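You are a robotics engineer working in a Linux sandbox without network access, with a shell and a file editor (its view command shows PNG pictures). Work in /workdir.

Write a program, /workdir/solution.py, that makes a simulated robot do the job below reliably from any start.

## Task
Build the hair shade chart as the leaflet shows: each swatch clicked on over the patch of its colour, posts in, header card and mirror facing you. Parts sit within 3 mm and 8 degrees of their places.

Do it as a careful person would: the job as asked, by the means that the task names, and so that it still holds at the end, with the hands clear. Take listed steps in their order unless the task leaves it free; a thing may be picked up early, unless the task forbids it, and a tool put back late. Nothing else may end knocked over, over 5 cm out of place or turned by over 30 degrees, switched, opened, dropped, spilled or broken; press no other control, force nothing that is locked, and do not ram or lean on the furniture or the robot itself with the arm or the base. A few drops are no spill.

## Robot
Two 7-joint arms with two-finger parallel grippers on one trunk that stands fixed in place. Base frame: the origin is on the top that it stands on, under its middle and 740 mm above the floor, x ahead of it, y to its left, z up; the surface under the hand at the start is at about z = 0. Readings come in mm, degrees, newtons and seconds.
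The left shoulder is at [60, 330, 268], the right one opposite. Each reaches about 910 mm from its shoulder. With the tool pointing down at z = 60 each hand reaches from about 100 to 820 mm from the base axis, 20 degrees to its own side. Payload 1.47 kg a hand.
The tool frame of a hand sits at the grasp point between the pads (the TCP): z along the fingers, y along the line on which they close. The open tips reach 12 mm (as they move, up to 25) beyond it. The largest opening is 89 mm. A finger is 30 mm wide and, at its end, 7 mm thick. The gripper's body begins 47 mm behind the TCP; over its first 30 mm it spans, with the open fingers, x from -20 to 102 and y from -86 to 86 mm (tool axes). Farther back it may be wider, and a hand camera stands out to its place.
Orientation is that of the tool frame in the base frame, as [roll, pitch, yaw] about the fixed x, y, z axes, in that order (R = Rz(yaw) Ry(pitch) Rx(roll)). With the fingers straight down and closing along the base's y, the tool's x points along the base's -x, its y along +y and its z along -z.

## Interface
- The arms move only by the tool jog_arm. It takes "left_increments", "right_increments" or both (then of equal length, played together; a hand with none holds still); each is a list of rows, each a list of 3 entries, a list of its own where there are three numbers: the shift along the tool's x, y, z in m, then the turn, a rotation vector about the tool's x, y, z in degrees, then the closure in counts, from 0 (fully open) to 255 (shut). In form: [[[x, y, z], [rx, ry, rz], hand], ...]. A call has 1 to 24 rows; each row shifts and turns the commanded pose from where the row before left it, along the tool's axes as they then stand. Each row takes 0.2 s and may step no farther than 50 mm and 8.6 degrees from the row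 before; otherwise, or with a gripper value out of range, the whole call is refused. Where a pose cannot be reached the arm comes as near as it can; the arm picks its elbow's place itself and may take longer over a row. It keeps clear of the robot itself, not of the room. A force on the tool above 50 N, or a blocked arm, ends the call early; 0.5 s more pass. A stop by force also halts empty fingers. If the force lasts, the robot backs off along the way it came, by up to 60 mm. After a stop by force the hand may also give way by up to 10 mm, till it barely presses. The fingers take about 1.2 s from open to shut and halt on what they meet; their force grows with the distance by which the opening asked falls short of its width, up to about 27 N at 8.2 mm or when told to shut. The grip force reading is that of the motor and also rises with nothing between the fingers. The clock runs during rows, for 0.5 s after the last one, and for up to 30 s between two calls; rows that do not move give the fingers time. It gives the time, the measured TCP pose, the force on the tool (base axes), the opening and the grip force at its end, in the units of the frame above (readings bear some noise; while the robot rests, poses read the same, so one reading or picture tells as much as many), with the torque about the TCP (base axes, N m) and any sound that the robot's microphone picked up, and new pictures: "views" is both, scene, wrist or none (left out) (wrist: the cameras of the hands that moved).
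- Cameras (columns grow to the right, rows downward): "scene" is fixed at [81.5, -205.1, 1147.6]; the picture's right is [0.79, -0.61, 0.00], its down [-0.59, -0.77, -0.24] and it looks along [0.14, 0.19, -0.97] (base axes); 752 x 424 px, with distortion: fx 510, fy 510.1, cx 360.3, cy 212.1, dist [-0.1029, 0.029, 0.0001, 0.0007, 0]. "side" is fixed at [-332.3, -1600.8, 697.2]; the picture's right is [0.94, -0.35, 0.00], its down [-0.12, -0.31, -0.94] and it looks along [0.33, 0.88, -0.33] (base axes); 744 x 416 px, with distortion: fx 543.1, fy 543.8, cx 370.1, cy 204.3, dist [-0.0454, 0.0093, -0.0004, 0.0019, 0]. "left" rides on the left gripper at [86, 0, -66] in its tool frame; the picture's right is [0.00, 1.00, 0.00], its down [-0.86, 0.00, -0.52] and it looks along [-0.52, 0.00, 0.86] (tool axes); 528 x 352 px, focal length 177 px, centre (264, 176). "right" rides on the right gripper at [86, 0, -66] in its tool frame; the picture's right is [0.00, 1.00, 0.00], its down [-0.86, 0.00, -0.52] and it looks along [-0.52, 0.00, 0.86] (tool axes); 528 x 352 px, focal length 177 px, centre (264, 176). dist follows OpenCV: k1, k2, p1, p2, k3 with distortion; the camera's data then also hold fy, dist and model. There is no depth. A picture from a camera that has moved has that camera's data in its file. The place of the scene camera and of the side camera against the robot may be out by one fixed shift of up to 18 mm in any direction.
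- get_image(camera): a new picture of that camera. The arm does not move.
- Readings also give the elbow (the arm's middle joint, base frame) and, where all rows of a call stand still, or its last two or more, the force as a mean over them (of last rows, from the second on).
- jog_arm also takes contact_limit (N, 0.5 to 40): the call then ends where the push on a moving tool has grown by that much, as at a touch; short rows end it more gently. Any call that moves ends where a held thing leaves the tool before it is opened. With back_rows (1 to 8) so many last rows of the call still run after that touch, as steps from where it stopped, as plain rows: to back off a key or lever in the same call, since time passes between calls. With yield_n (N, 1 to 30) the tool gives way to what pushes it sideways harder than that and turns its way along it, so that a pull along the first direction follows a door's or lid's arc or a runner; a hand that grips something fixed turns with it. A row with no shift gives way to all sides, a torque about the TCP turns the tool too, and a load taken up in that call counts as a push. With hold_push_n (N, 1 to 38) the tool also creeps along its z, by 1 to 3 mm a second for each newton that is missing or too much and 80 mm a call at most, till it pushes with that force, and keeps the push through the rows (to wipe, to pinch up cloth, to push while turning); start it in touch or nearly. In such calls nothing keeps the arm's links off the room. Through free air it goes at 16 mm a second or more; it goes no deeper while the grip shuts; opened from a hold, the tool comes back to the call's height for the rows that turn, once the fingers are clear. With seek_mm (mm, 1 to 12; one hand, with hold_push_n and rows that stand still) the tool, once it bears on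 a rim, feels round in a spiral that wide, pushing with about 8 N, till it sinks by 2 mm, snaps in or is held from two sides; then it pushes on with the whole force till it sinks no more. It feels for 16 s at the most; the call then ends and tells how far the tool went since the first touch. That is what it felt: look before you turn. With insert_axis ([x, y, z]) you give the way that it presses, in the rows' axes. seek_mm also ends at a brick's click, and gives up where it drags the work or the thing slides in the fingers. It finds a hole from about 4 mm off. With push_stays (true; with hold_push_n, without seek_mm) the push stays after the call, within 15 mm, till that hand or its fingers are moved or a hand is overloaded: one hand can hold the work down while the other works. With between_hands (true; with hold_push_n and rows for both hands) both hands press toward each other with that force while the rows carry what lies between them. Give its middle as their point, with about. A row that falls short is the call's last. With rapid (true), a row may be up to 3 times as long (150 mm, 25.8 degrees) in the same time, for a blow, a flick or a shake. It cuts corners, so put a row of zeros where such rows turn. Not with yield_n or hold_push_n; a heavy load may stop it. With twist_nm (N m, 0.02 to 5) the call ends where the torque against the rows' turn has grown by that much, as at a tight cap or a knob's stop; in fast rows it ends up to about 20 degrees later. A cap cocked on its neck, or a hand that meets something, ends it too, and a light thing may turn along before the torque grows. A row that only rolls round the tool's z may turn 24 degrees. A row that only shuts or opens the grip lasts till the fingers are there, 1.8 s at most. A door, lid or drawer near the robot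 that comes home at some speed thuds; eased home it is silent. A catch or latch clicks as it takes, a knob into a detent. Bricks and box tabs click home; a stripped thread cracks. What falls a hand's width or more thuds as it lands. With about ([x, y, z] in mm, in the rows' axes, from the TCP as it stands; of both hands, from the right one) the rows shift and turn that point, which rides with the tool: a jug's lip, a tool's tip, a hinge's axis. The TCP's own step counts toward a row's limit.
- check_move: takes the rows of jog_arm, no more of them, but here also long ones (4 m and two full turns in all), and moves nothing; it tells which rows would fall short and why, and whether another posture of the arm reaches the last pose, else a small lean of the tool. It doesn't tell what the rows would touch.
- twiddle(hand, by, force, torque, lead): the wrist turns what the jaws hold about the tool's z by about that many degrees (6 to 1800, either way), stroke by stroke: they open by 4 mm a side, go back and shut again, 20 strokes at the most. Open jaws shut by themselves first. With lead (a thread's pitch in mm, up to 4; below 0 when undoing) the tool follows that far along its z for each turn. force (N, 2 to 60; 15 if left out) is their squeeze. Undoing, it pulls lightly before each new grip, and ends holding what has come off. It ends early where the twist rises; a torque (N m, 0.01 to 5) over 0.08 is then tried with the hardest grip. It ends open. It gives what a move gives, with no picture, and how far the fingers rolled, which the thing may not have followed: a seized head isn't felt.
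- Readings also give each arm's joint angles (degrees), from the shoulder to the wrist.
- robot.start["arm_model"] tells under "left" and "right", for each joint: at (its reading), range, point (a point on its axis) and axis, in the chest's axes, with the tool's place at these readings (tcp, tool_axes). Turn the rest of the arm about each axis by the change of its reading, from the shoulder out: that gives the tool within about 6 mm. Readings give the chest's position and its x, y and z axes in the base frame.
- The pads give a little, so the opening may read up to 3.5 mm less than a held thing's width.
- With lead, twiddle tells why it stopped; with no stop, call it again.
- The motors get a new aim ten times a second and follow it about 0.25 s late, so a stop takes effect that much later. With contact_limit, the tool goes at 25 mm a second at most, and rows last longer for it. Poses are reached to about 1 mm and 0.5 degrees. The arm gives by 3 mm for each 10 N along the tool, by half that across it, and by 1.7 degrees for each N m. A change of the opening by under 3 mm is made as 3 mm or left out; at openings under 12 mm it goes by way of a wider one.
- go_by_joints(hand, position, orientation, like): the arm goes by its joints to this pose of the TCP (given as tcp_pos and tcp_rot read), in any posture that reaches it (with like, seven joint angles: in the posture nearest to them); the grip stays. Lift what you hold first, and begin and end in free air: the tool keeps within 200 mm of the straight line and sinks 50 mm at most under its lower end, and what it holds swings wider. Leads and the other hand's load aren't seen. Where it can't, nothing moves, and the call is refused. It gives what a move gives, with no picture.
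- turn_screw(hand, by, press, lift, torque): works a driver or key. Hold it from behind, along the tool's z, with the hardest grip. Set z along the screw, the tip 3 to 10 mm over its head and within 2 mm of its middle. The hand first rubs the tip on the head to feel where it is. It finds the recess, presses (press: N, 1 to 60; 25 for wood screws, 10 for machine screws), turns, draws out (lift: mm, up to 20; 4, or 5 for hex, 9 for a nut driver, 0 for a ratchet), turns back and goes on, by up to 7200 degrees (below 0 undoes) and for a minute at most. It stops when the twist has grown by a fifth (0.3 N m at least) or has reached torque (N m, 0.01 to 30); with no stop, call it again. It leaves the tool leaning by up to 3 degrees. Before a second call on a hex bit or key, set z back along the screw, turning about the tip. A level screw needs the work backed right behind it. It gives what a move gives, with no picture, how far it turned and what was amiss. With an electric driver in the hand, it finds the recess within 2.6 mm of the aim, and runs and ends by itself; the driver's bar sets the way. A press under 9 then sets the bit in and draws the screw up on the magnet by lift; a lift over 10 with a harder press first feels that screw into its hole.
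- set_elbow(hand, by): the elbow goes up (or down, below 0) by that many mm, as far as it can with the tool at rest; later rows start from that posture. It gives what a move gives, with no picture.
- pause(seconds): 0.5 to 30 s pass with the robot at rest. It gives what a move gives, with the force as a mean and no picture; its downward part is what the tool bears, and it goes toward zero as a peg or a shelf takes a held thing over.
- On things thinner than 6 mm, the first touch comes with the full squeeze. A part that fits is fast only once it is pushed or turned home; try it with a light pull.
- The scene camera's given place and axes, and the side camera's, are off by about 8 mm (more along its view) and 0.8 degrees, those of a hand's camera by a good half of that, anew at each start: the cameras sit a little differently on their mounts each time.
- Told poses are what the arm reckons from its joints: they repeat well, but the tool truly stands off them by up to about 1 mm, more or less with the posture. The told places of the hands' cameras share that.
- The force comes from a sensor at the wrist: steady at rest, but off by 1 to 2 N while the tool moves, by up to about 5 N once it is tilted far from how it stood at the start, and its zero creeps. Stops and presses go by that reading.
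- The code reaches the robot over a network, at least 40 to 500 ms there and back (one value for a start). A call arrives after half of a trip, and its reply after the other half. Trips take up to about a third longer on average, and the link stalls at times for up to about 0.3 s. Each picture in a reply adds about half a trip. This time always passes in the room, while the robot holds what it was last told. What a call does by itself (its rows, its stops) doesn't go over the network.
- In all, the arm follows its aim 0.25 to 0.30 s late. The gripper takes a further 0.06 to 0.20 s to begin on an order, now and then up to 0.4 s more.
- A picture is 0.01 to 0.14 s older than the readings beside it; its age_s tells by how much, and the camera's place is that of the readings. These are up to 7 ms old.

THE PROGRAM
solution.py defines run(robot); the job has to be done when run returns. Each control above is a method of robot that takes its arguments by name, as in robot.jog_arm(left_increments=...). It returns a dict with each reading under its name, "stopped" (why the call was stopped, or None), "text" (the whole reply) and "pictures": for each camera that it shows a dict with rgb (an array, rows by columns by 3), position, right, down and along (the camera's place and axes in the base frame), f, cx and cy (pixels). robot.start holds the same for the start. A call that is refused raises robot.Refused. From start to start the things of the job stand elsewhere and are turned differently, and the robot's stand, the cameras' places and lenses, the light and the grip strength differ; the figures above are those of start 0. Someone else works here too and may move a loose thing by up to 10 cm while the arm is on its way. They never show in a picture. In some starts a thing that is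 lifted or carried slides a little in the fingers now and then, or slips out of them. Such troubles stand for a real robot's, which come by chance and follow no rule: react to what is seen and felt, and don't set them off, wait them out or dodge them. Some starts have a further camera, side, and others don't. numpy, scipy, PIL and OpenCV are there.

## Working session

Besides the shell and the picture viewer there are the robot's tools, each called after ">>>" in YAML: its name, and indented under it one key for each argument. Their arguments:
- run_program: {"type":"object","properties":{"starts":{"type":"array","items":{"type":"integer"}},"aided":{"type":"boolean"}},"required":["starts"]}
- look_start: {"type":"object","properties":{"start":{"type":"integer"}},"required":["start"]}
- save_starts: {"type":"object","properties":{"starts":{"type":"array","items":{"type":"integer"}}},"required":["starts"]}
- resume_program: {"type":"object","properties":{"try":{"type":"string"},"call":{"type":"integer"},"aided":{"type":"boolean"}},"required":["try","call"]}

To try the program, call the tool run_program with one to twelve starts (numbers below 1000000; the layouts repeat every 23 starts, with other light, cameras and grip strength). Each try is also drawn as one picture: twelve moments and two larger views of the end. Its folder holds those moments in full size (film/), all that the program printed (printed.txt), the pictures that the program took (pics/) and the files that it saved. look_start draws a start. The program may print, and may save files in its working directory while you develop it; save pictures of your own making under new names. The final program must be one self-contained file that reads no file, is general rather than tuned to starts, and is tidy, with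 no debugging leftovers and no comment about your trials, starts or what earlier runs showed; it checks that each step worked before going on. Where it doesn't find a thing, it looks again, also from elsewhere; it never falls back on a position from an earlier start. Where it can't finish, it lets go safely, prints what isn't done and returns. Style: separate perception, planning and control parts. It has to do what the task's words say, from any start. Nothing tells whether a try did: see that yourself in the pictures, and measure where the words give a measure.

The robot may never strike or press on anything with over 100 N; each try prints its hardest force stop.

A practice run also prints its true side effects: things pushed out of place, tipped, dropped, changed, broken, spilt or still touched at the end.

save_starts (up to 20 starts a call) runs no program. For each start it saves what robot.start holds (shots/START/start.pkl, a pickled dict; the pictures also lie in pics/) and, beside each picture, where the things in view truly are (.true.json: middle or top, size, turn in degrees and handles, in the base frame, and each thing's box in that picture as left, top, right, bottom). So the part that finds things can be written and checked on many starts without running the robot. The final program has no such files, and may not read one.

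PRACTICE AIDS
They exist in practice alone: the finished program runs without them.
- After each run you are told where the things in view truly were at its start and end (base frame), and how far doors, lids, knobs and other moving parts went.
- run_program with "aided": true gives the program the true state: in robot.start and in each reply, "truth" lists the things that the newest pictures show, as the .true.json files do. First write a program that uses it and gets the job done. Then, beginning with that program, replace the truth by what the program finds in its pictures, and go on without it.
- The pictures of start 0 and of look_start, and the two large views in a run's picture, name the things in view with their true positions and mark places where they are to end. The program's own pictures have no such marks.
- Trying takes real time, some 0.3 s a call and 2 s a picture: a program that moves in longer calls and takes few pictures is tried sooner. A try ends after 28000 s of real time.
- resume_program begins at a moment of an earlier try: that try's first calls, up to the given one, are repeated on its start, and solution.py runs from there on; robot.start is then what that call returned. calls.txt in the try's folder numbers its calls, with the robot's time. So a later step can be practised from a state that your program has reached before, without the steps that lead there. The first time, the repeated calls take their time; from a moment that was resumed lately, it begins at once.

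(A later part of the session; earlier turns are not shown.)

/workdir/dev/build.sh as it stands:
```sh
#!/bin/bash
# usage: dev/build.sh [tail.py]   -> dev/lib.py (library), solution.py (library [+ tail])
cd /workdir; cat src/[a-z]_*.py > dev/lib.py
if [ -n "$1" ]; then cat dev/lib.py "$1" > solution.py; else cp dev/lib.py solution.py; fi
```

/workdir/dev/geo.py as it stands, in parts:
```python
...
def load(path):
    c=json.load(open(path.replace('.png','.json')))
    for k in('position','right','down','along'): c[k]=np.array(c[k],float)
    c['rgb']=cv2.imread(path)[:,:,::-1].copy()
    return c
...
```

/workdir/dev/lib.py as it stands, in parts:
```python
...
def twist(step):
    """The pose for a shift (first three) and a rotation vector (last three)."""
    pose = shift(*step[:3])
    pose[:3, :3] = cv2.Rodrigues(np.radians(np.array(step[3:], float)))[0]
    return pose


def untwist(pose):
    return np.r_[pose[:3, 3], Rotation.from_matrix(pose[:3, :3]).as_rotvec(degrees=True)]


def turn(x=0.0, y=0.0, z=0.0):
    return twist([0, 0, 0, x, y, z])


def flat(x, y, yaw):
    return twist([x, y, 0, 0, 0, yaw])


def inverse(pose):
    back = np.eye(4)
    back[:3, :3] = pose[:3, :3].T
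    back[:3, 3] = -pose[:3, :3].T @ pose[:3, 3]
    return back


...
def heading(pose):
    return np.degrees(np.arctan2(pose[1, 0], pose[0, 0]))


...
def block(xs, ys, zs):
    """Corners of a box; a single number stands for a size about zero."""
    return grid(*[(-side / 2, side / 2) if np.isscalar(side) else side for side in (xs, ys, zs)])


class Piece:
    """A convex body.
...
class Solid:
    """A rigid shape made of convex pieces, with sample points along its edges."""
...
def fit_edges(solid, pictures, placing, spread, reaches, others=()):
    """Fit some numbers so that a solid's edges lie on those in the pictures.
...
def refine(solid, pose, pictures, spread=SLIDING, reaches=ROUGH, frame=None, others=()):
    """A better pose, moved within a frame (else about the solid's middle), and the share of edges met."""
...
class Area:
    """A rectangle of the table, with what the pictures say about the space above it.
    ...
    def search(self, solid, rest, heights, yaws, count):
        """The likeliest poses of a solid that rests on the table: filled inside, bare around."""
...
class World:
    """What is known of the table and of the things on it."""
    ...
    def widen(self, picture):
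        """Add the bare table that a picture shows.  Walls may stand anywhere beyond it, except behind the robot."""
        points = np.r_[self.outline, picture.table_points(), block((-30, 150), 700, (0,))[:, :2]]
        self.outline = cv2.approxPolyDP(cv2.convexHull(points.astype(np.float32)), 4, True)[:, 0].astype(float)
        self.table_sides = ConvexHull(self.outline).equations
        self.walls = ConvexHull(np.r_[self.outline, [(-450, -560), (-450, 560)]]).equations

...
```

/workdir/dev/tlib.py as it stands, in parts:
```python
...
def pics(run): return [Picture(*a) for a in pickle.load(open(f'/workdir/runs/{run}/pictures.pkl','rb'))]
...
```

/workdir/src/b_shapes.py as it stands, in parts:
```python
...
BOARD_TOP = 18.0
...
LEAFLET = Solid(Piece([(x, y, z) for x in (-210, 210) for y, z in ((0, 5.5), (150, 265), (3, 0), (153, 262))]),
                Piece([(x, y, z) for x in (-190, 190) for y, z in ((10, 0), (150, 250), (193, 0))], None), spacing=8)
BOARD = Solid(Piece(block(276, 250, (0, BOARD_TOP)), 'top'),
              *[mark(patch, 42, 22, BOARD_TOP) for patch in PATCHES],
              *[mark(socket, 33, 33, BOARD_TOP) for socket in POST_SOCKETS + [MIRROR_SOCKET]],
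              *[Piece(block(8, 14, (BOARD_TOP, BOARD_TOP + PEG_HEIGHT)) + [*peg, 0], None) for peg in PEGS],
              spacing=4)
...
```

```bash
cd /workdir; ls runs; ls v | head -80; cat dev/sheet.py; ls runs/011_start0; cat runs/011_start0/printed.txt
```

```text
003_start8
004_start0
005_start0
006_start0
007_start0
008_start0
009_start0
010_start0
011_start0
011_start11
011_start12
011_start2
a.png
b.png
c.png
import sys,cv2,numpy as np
def sheet(files,out,cols=2,scale=1.0):
    ims=[]
    for f in files:
        im=cv2.imread(f) if isinstance(f,str) else f
        if scale!=1: im=cv2.resize(im,None,fx=scale,fy=scale,interpolation=cv2.INTER_CUBIC if scale>1 else cv2.INTER_AREA)
        if isinstance(f,str): cv2.putText(im,f[-32:],(3,12),0,0.4,(0,255,255),1)
        ims.append(im)
    h=max(i.shape[0] for i in ims); w=max(i.shape[1] for i in ims)
    rows=(len(ims)+cols-1)//cols
    S=np.zeros((rows*h,cols*w,3),np.uint8)
    for k,im in enumerate(ims):
        S[k//cols*h:k//cols*h+im.shape[0],k%cols*w:k%cols*w+im.shape[1]]=im
    cv2.imwrite(out,S)
if __name__=='__main__':
    sheet(sys.argv[4:],sys.argv[1],int(sys.argv[2]),float(sys.argv[3]))
calls.txt
film
film.png
pics
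pictures.pkl
printed.txt
solution.py
left [ 500. -150.  420.] 526 [ 56.  20.   0.  76. -11.  77.  58.] [ 1. -0. -1. -0.  0.  0. -0.] 11.7
left [200. 150. 420.] 367 [  34.  -30.    0.  126.    7.   95. -146.] [ 1. -0. -1.  0. -1. -0.  1.] 17.0
right [ 350. -450.  420.] 274 [ -4. -50.   0. 141. -11.  82.  57.] [-1. -0.  0. -0.  1. -0. -1.] 19.4
left [350. 450. 420.] 258 [ -3. -50.   0. 141. -11.  82.  57.] [-1. -0.  1.  0.  1. -0. -1.] 24.6
left [650. 150. 420.] 150 [21.  4.  0. 98. -5. 66. 22.] [-4.  0.  4. -0. -0.  0.  0.] 27.1
right [ 200. -450.  420.] 111 [ -3. -55.   0. 140. -12. 100. 116.] [-0.  0.  0.  0.  0. -0. -0.] 29.6
left [ 50.   0. 420.] 91 [  71.  -25.    0.  123.   12.   86. -110.] [-2. -0.  2. -0.  0.  0. -0.] 33.4
right [ 650. -300.  420.] 64 [  4.  -2.   0. 106.  -1.  64.   4.] [ 1.  0. -1.  0.  0. -0. -0.] 36.9
left [200. 450. 420.] 58 [ -3. -55.   0. 140. -12. 100. 116.] [-0. -0.  0.  0.  0. -0. -0.] 42.6
right [ 50. 150. 420.] 34 [  77.    3.    0.   96.   13.   84. -105.] [-12.   0.  13.  -0.  -1.   0.   0.] 50.5
left [650. 300. 420.] 31 [  4.  -2.   0. 105.  -1.  64.   4.] [ 4. -0. -4.  0. -0. -0.  0.] 60.9
right [ 350. -450.  420.] 25 [ -2. -24.   0. 122. -12.  88. 119.] [-2. -0.  2.  0.  0. -0. -1.] 64.5
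right [ 200. -300.  420.] 17 [ 35. -45.   0. 135.  -6. 102. 154.] [ 2. -0. -1.  0. -1. -0.  1.] 66.6
```

View /workdir/start0/pics/000_scene.png

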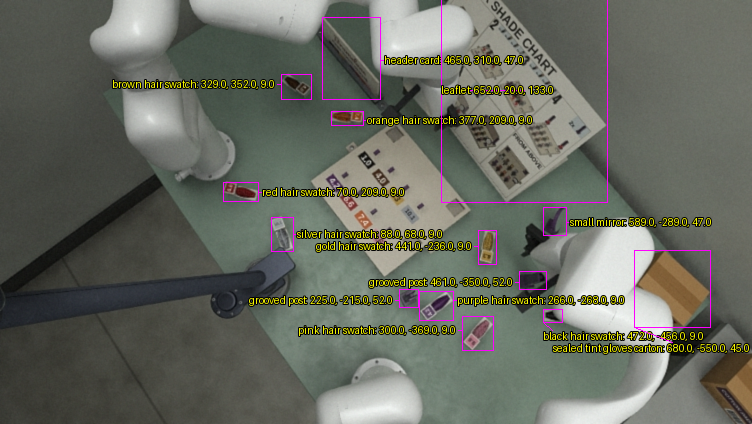

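```bash
cd /workdir; ls runs/011_start0/pics | head -40; python3 dev/sheet.py v/a.png 3 1.0 $(ls runs/011_start0/pics/*_left.png runs/011_start0/pics/*_right.png | sort | head -12); cat runs/011_start0/calls.txt | cut -c1-200 | head -20; cat dev/exbase.py
```

```text
000_left.json
000_left.png
000_right.json
000_right.png
000_scene.json
000_scene.png
000_side.json
000_side.png
006_left.json
006_left.png
010_left.json
010_left.png
012_right.json
012_right.png
015_left.json
015_left.png
017_left.json
017_left.png
019_right.json
019_right.png
022_left.json
022_left.png
025_right.json
025_right.png
028_left.json
028_left.png
033_right.json
033_right.png
039_left.json
039_left.png
042_right.json
042_right.png
044_right.json
044_right.png
1 1.5 s jog_arm
2 2.6 s jog_arm
3 6.8 s go_by_joints
4 11.7 s go_by_joints
5 11.9 s get_image
6 17.0 s go_by_joints
7 17.2 s get_image
8 19.4 s go_by_joints
9 19.6 s get_image
10 24.6 s go_by_joints
11 24.8 s get_image
12 27.1 s go_by_joints
13 27.3 s get_image
14 29.6 s go_by_joints
15 29.7 s get_image
16 33.4 s go_by_joints
17 33.6 s get_image
18 36.9 s go_by_joints
19 37.1 s get_image
20 42.6 s go_by_joints
"""Assemble the hair shade chart with a two-armed robot.

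The order is the leaflet's: back row of swatches, front row, the two posts, the
header card, the mirror.  The file has five parts: geometry, shapes, perception,
planning and control, with the job itself at the end.

Lengths are in mm and angles in degrees.  A pose is a 4 x 4 matrix.  The frames
of the board and of its parts have x to the right, y to the back and z up, with
the origin on the underside.
"""
import itertools
from dataclasses import dataclass, field

import cv2
import numpy as np
from scipy.optimize import linear_sum_assignment
from scipy.spatial import ConvexHull
from scipy.spatial.transform import Rotation

# =============================================================================
# Geometry
# =============================================================================


def shift(x=0.0, y=0.0, z=0.0):
    pose = np.eye(4)
    pose[:3, 3] = x, y, z
    return pose


def twist(step):
    """The pose for a shift (first three) and a rotation vector (last three)."""
    pose = shift(*step[:3])
    pose[:3, :3] = cv2.Rodrigues(np.radians(np.array(step[3:], float)))[0]
    return pose


def untwist(pose):
    return np.r_[pose[:3, 3], Rotation.from_matrix(pose[:3, :3]).as_rotvec(degrees=True)]


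def turn(x=0.0, y=0.0, z=0.0):
    return twist([0, 0, 0, x, y, z])


def flat(x, y, yaw):
    return twist([x, y, 0, 0, 0, yaw])


def inverse(pose):
    back = np.eye(4)
    back[:3, :3] = pose[:3, :3].T
    back[:3, 3] = -pose[:3, :3].T @ pose[:3, 3]
    return back


def carry(pose, points):
    return np.asarray(points, float) @ pose[:3, :3].T + pose[:3, 3]


def heading(pose):
    return np.degrees(np.arctan2(pose[1, 0], pose[0, 0]))


def apart(first, second):
    """Distance and angle between two poses."""
    step = untwist(inverse(first) @ second)
    return np.linalg.norm(step[:3]), np.linalg.norm(step[3:])


def unit(vectors):
    return vectors / (np.linalg.norm(vectors, axis=-1, keepdims=True) + 1e-12)


def grid(*axes):
    """All combinations of the axes' values, one in each row."""
    return np.stack(np.meshgrid(*axes, indexing='ij'), -1).reshape(-1, len(axes)).astype(float)


def block(xs, ys, zs):
    """Corners of a box; a single number stands for a size about zero."""
    return grid(*[(-side / 2, side / 2) if np.isscalar(side) else side for side in (xs, ys, zs)])


class Piece:
    """A convex body of one paint.

    Its edges show in a picture as 'outline' (against the background only), as
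    'creases' (wherever they face the camera), as 'top' (those of the upper
    face only) or not at all (None).
    """

    def __init__(self, corners, paint, shows='outline'):
        self.corners, self.paint, self.shows = np.asarray(corners, float), paint, shows
        hull = ConvexHull(self.corners)
        self.planes = hull.equations[np.unique(hull.equations.round(5) + 0.0, axis=0, return_index=True)[1]]
        self.edges = []
        for face, neighbours in enumerate(hull.neighbors):
            for opposite, other in enumerate(neighbours):
                normals = hull.equations[[face, other], :3]
                if face < other and normals[0] @ normals[1] < 0.9999:
                    self.edges.append((self.corners[np.delete(hull.simplices[face], opposite)], normals))

    def entry(self, origin, rays):
        """How far along each ray it enters the piece; infinite for a miss."""
        slope = rays @ self.planes[:, :3].T
        reach = -(self.planes[:, :3] @ origin + self.planes[:, 3]) / np.where(slope == 0, 1e-12, slope)
        enters = np.where(slope < 0, reach, 0).max(-1)
        leaves = np.where(slope >= 0, reach, np.inf).min(-1)
        return np.where(enters < leaves, enters, np.inf)

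    def gap(self, points):
        """A lower bound of the distance of points from the piece."""
        return (points @ self.planes[:, :3].T + self.planes[:, 3]).max(-1)


class Solid:
    """A rigid shape made of convex pieces, with sample points along its edges."""

    def __init__(self, pieces, spacing=2.0):
        self.pieces = pieces
        self.corners = np.concatenate([piece.corners for piece in pieces])
        self.paints = sorted({piece.paint for piece in pieces})
        self.middle = (self.corners.min(0) + self.corners.max(0)) / 2
        self.radius = np.linalg.norm(self.corners - self.middle, axis=1).max()
        samples = []
        for piece in pieces:
            for (start, end), normals in piece.edges if piece.shows else ():
                length = np.linalg.norm(end - start)
                if length < 2 or (piece.shows == 'top' and normals[:, 2].max() < 0.99):
                    continue
                count = max(1, int(length / spacing) - 1)
                for share in np.arange(1, count + 1) / (count + 1):
                    samples.append(np.r_[start + share * (end - start), (end - start) / length,
                                         normals.ravel(), piece.shows == 'outline'])
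        self.samples = np.array(samples).reshape(-1, 13)

    def cast(self, origin, rays):
        """Depth and paint number of the first hit of each ray."""
        depths = np.stack([piece.entry(origin, rays) for piece in self.pieces])
        paints = np.array([self.paints.index(piece.paint) for piece in self.pieces])
        return depths.min(0), paints[depths.argmin(0)]

    def seen_edges(self, eye):
        """Points and directions of the edges that show from a place in the solid's frame."""
        points, along = self.samples[:, :3], self.samples[:, 3:6]
        first, second, outline = self.samples[:, 6:9], self.samples[:, 9:12], self.samples[:, 12] > 0
        sight = unit(eye - points)
        front = np.stack([(first * sight).sum(1), (second * sight).sum(1)])
        shown = (front.max(0) > 0.05) & (~outline | (front.min(0) < 0))
        points, along, outline = points[shown], along[shown], outline[shown]
        beside = points + np.where(outline, 1.0, 0.2)[:, None] * unit(first + second)[shown]
        depth = self.cast(eye, beside - eye)[0]
        free = np.where(outline, np.isinf(depth), depth > 0.995)
        return points[free], along[free]
import numpy as np, pickle, cv2
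from scipy.spatial.transform import Rotation as Rot

def down(yaw):
    """tool down; yaw 0 => camera on the -x side, fingers closing along y"""
    return Rot.from_euler('z', yaw, degrees=True).as_matrix() @ np.diag([-1., 1., -1.])

class Arm:
    def __init__(s, robot, side, st):
        s.r, s.side, s.st = robot, side, st
        s.grip = 0
    def pose(s):
        d = s.st['last']
        return np.array(d[s.side+'_tcp_pos'], float), Rot.from_euler('xyz', d[s.side+'_tcp_rot'], degrees=True).as_matrix()
    def rows(s, p, R, step=45., turn=8.):
        p0, R0 = s.pose()
        rv = Rot.from_matrix(R0.T @ R).as_rotvec(degrees=True)
        n = int(max(1, np.ceil(np.linalg.norm(p-p0)/step), np.ceil(np.linalg.norm(rv)/turn)))
        out = []
        for k in range(n):
            Rk = R0 @ Rot.from_rotvec(rv*k/n, degrees=True).as_matrix()
            out.append([(Rk.T @ (p-p0)/n/1000).tolist(), (rv/n).tolist(), int(s.grip)])
        return out
    def jog(s, rows, **kw):
        d = s.r.jog_arm(**{s.side+'_increments': rows}, **kw)
        s.st['last'] = d
        return d
    def move(s, p, R=None, step=45., **kw):
        p = np.array(p, float)
        if R is None: R = s.pose()[1]
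        rows = s.rows(p, R, step)
        while len(rows) > 24:
            s.jog(rows[:24]); rows = rows[24:]
        d = s.jog(rows, **kw)
        q, Q = s.pose()
        print(s.side, 'move', p.round(1), 'err', (q-p).round(1), Rot.from_matrix(Q@R.T).as_rotvec(degrees=True).round(1), 'F', d[s.side+'_force'], d['stopped'], d[s.side+'_joint angles'])
        return d
    def set_grip(s, g, **kw):
        s.grip = g
        return s.jog([[[0,0,0],[0,0,0],int(g)]], **kw)
import numpy as np
from scipy.spatial.transform import Rotation as Rot
class Kin:
    def __init__(s,start,side):
        m=start['arm_model'][side]; C=np.array(start['chest axes']).T; o=np.array(start['chest position'])
        s.p=np.array(m['point'])@C.T+o; s.a=np.array(m['axis'])@C.T; s.a/=np.linalg.norm(s.a,axis=1)[:,None]
        s.q0=np.array(m['at']); s.lim=np.array(m['range'])
        s.T0=np.eye(4); s.T0[:3,3]=C@m['tcp']+o; s.T0[:3,:3]=C@np.array(m['tool_axes']).T
    def fk(s,q):
        T=np.eye(4); Ts=[]
        for i in range(7):
            M=np.eye(4); M[:3,:3]=Rot.from_rotvec(s.a[i]*(q[i]-s.q0[i]),degrees=True).as_matrix(); M[:3,3]=s.p[i]-M[:3,:3]@s.p[i]
            T=T@M; Ts.append(T)
        P=np.array([t[:3,:3]@p+t[:3,3] for t,p in zip(Ts,s.p)]); A=np.array([t[:3,:3]@a for t,a in zip(Ts,s.a)])
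        return T@s.T0,P,A
    def jac(s,q):
        T,P,A=s.fk(q); return T,np.vstack([np.cross(A,T[:3,3]-P).T,A.T*200])
    def ik(s,p,R,q,rest=None):
        q=np.array(q,float)
        for _ in range(60):
            T,J=s.jac(q); e=np.r_[p-T[:3,3],Rot.from_matrix(R@T[:3,:3].T).as_rotvec()*200]
            Ji=J.T@np.linalg.inv(J@J.T+25*np.eye(6)); d=np.degrees(Ji@e)
            if rest is not None: d+=(np.eye(7)-Ji@J)@(np.array([0,0,-q[2]*.8,0,0,0,0]))
            q=np.clip(q+d*min(1,20/np.abs(d).max()),s.lim[:,0]+3,s.lim[:,1]-3)
            if np.abs(d).max()<.01: break
        return q,np.linalg.norm(e)
np.set_printoptions(suppress=True,precision=1,linewidth=200)
def tool(yaw,tilt=0,roll=0):
    return Rot.from_euler('z', yaw, degrees=True).as_matrix() @ Rot.from_euler('y', -tilt, degrees=True).as_matrix() @ down(0) @ Rot.from_euler('z', roll, degrees=True).as_matrix()
def goto(A,p,R,quiet=False):
    p=np.array(p,float); K=Kin(A.r.start,A.side); best=None
    sg=np.sign(K.fk(np.zeros(7))[2][0][2]); w=p-R[:,2]*247-K.p[0]
    for j7 in(-120,0,120):
        q,e=K.ik(p,R,[sg*np.degrees(np.arctan2(w[1],w[0])),0,0,120,0,60,j7],rest=True)
        c=e+abs(q[2])*.02+abs(q[4])*.01
        if best is None or c<best[0]: best=(c,q,e)
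    t=A.st['last']['clock']
    try: d=A.r.go_by_joints(hand=A.side,position=p.tolist(),orientation=Rot.from_matrix(R).as_euler('xyz',degrees=True).tolist(),like=best[1].tolist())
    except A.r.Refused as e: print('REFUSED',p,best[1],e); return False
    A.st['last']=d
    if not quiet: print(A.side,'goto',p,best[1],round(best[2],1),'->',d[A.side+'_joint angles'],'err',A.pose()[0]-p,'dt',round(d['clock']-t,1),d['stopped'])
    return True
def camat(A,cam,R,quiet=True):
    if goto(A,np.array(cam)-R@np.array([86,0,-66.]),R,quiet): A.r.get_image(camera=A.side)
def view(A, target, yaw, back, z, tilt=0):
    camat(A,[target[0]-back*np.cos(np.radians(yaw)), target[1]-back*np.sin(np.radians(yaw)), z],tool(yaw,tilt))
import io,contextlib,re
def q(f,*a,**k):
    with contextlib.redirect_stdout(io.StringIO()): return f(*a,**k)
def rep(tag,A,d=None):
    d=d or A.st['last']; s=A.side
    extra={k:v for k,v in d.items() if not re.match('truth|left joints|right joints|left_|right_|chest|clock|pictures|text|stopped',k)}
    print(tag,d[s+'_tcp_pos'],'F',d[s+'_force'],'T',d[s+'_wrist_torque'],'w',d[s+'_gripper_width'],d[s+'_grip_force'],(d['stopped'] or '')[:150],extra or '')
def to(A,T,n=1,**k):
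    for _ in range(n): d=q(A.move,T[:3,3],T[:3,:3],**k)
    return d
def G(yaw,x,y,z,lean=0): return shift(x,y,z)@turn(x=-lean)@turn(z=yaw)@np.diag([-1.,1,-1,1])
def job(A,part,goal,g,opening,release,lift,push):
    pick=part@g; place=goal@g
    h=shift(z=200-pick[2,3])@pick; goto(A,h[:3,3],h[:3,:3],True); A.set_grip(opening,views='wrist')
    to(A,shift(z=40)@pick,2,views='wrist'); to(A,pick,2,step=8,views='wrist'); rep('at',A)
    A.set_grip(255,views='wrist'); rep('shut',A)
    to(A,shift(z=200-pick[2,3])@pick,views='wrist'); rep('up',A)
    h=shift(z=210-place[2,3])@place; goto(A,h[:3,3],h[:3,:3],True)
    t=shift(z=lift)@place
    for i in range(3): to(A,t); print('  err',untwist(inverse(t)@Tm(A)))
    A.r.get_image(camera=A.side); print('goal z',place[2,3])
    to(A,shift(z=-3)@place,step=3,contact_limit=3); rep('touch',A)
    ax=(A.pose()[1].T@[0,0,-1]).tolist()
    for f in push:
        A.jog([[[0,0,0],[0,0,0],255]]*8,hold_push_n=f,insert_axis=ax); rep(f'push{f}',A)
    A.set_grip(release,views='wrist'); rep('open',A)
    to(A,shift(z=200-place[2,3])@place,views='wrist')
def Tm(A):
    T=np.eye(4); T[:3,3],T[:3,:3]=A.pose(); return T
```

View /workdir/v/a.png

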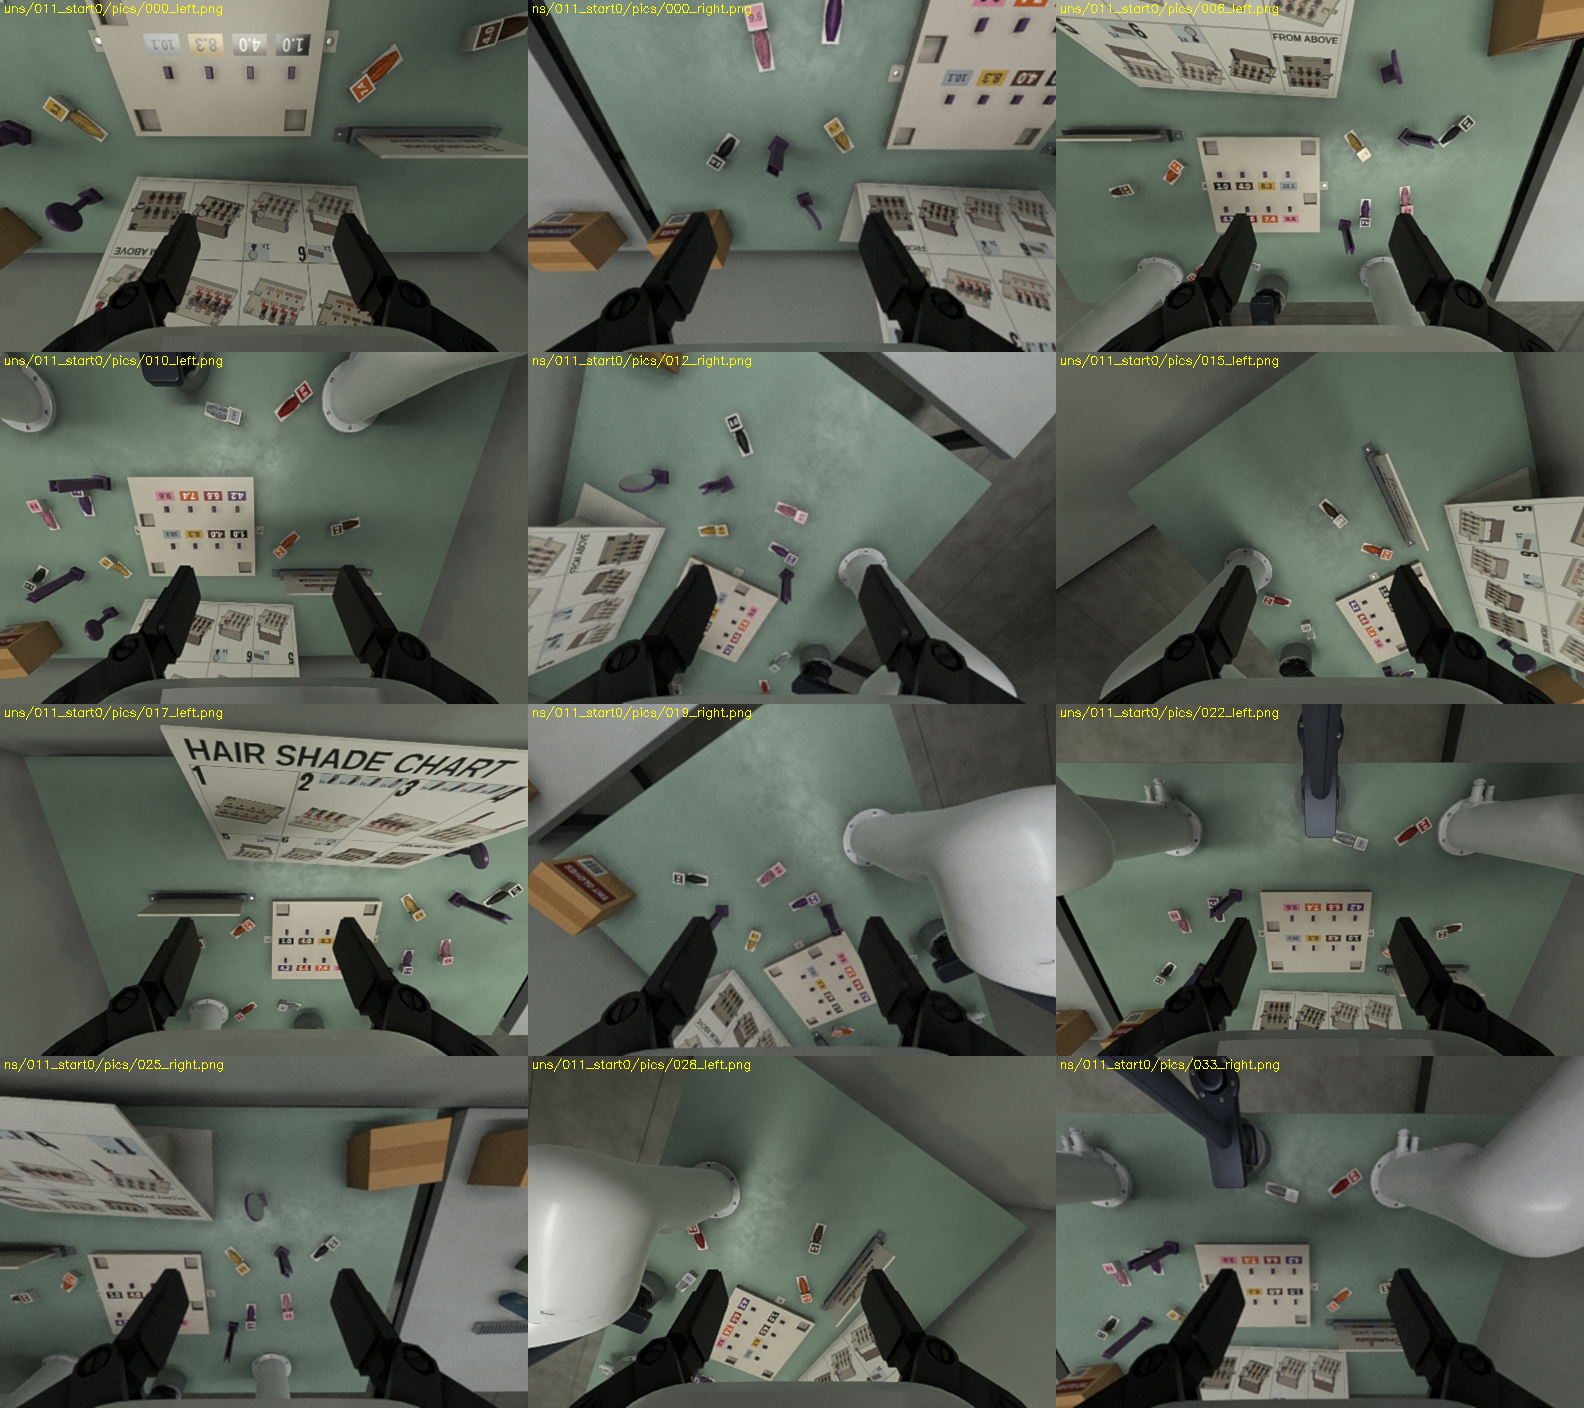

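```bash
cd /workdir; python3 - <<'E'
import re
s=open('src/b_shapes.py').read()
s=s.replace("for x in (-190, 190) for y, z in ((10, 0), (150, 250), (193, 0))], None)","for x in (-210, 210) for y, z in ((10, 0), (150, 250), (193, 0))], None)")
s=s.replace("BOARD = Solid(Piece(block(276, 250, (0, BOARD_TOP)), 'top'),","BOARD = Solid(Piece(block(276, 250, (0, BOARD_TOP)), 'top'), Piece(block(320, 24, (0, 3)), None),")
open('src/b_shapes.py','w').write(s)
E
dev/build.sh; cat > dev/t1.py <<'E'
from tlib import *
def calibrate(board, pictures, reaches):
    """The error of a hand's camera and the board's pose that fit its pictures best."""
    numbers, met = fit_edges(BOARD, pictures, lambda n, p: inverse(p.told @ twist(n[:6])) @ board @ flat(*n[6:]), [4,4,4,.5,.5,.5,8,8,3], reaches)
    return twist(numbers[:6]), board @ flat(*numbers[6:]), met
for s in (0,2,11,12):
    P=pics(f'011_start{s}'); w=World()
    for p in P: w.widen(p)
    P=[p for p in P if p.side]
    t=time.time()
    a=Area(w,P,[],w.outline.min(0),w.outline.max(0),8)
    sc,pose=a.search(BOARD,np.eye(4),[10],np.arange(0,180,5),1)[0]
    for flip in (0,90,180,270):
        b=pose@turn(z=flip); b,m=refine(BOARD,b,P,reaches=(8,6,4,3))
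        out=[]
        for side in ('left','right'):
            e,bb,met=calibrate(b,[p for p in P if p.side==side],(5,4,3,2,1.5,1.5))
            out.append(np.r_[untwist(e),bb[:2,3],heading(bb),met])
        print(s,flip,round(sc,2),round(m,2),out[0],out[1])
    print(time.time()-t)
E
python3 dev/t1.py; python3 -c "
import pickle,sys; sys.path.insert(0,'dev'); print(pickle.load(open('dev/cal0.pkl','rb')))"
```

```text
0 0 0.98 0.37 [ -1.65  -0.63  -2.66   0.05   0.14   0.07 335.69 -10.41  89.98   0.54] [  0.8    2.52   4.41   0.44   0.48  -0.06 336.56  -9.91  90.     0.55]
0 90 0.98 0.18 [  2.8   -4.02   1.38  -0.43  -0.4    0.21 322.61 -16.36 179.97   0.33] [   2.28    1.22    4.59    0.27    0.34   -0.02  323.98  -22.89 -179.98    0.44]
0 180 0.98 0.62 [ -1.66  -0.71  -2.97   0.07   0.14   0.08 335.83 -10.44 -90.01   0.96] [  1.22   2.29   4.34   0.41   0.44  -0.05 336.64  -9.77 -90.01   0.94]
0 270 0.98 0.23 [ -1.46  -1.    -2.85  -0.     0.12   0.1  323.04   2.82  -0.17   0.42] [  3.69   3.24   0.88   0.57   0.35   0.16 324.42   5.18  -0.33   0.37]
2.2163240909576416
2 0 0.96 0.15 [ -0.8   -6.14  -3.36   0.13  -0.08  -0.1  372.28 178.07  44.73   0.53] [  2.91  -1.73   0.35   0.01  -0.05  -0.39 371.6  178.52  44.69   0.55]
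2 90 0.96 0.17 [  1.37   1.3   -5.82   0.17  -0.     0.74 371.75 175.45 131.66   0.27] [ -7.24   1.49  -5.45   0.09  -0.16   0.36 369.19 166.94 129.54   0.3 ]
2 180 0.96 0.28 [  -0.66   -6.1    -4.15    0.16   -0.12   -0.12  372.5   178.12 -135.26    0.93] [   3.05   -1.74    0.29   -0.01   -0.08   -0.42  371.6   178.33 -135.3     0.98]
2 270 0.96 0.17 [  5.21  13.07  -4.07   1.13  -0.27   0.04 377.4  173.   -45.78   0.28] [ -9.98   1.33 -12.43   0.75  -0.08   0.38 373.3  170.57 -46.1    0.28]
1.883270263671875
11 0 0.98 0.34 [  0.12   1.36   6.73  -0.24  -0.07  -0.08 336.35 191.5   90.08   0.62] [  1.27  -0.83  -0.5   -0.05   0.29  -0.26 338.6  188.83  90.01   0.56]
11 90 0.98 0.21 [ -2.79   0.49  -3.16  -0.13   0.47   0.34 342.62 180.4  179.41   0.36] [   9.18    1.69   10.69   -0.64   -0.61    0.03  352.    180.44 -179.94    0.43]
11 180 0.98 0.51 [  0.29   0.69   6.83  -0.3   -0.08  -0.05 336.47 191.39 -89.9    0.95] [  1.83  -0.81  -0.59  -0.06   0.24  -0.27 338.57 188.95 -90.02   0.97]
11 270 0.98 0.22 [ -2.73  -4.39   2.63  -0.65   0.32  -0.38 327.7  203.51   0.01   0.48] [  3.76  -4.26  -1.19  -0.34   0.16  -0.07 326.4  203.26  -0.03   0.45]
2.0077831745147705
12 0 0.98 0.29 [  0.99  -0.59  -5.94   0.21  -0.12  -0.11 287.05 139.97  89.87   0.59] [ -1.23  -1.32   9.5   -0.07   0.42  -0.54 287.17 139.95  90.01   0.55]
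12 90 0.98 0.18 [  -3.11   -7.04   -3.21   -0.78    0.27   -0.39  294.08  127.24 -179.66    0.26] [  3.21  -7.34   2.95  -0.63   0.03   0.27 295.36 131.96 179.45   0.4 ]
12 180 0.98 0.49 [  1.07  -0.69  -5.81   0.2   -0.13  -0.12 287.13 140.   -90.08   0.97] [ -0.93  -0.93   9.29  -0.04   0.38  -0.58 287.26 140.03 -89.97   0.95]
12 270 0.98 0.19 [ -2.42 -13.91   0.44  -2.23  -0.    -0.9  282.16 129.91   0.93   0.33] [  4.99   0.84   4.01  -0.04  -0.27  -0.37 280.27 130.84  -0.45   0.39]
2.022937536239624
{'h': 18, 'W': 276, 'D': 250, 'x0': -100, 'px': 54, 'y0': 8, 'py': 92, 'pw': 42, 'ph': 22, 's1': -113, 's2': 113, 'sy': 100, 'mx': 113, 'my': -27, 'sw': 32, 'X': np.float64(336.8290040083388), 'Y': np.float64(-9.513104242157292), 'A': np.float64(-90.08106681677624), 'Lx': np.float64(-1.3968823331115392), 'Ly': np.float64(-0.4841970572912547), 'Lz': np.float64(-2.6336516695095935), 'La': np.float64(-0.026021741868143378), 'Lb': np.float64(0.21263655640184365), 'Lc': np.float64(0.2215257776851401), 'pegs': 0, 'gx': np.float64(-0.08270636903928051), 'gy': np.float64(38.11089525734651), 'gh': np.float64(6.440714126175535), 'gw': np.float64(8.34887819513868), 'gd': np.float64(14.470341321040095), 'Rx': np.float64(1.4209415632011073), 'Ry': np.float64(1.5280741639374893), 'Rz': np.float64(3.9072079814941447), 'Ra': np.float64(0.2559853488267581), 'Rb': np.float64(0.4001229544978207), 'Rc': np.float64(0.10427926149667098)}
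```

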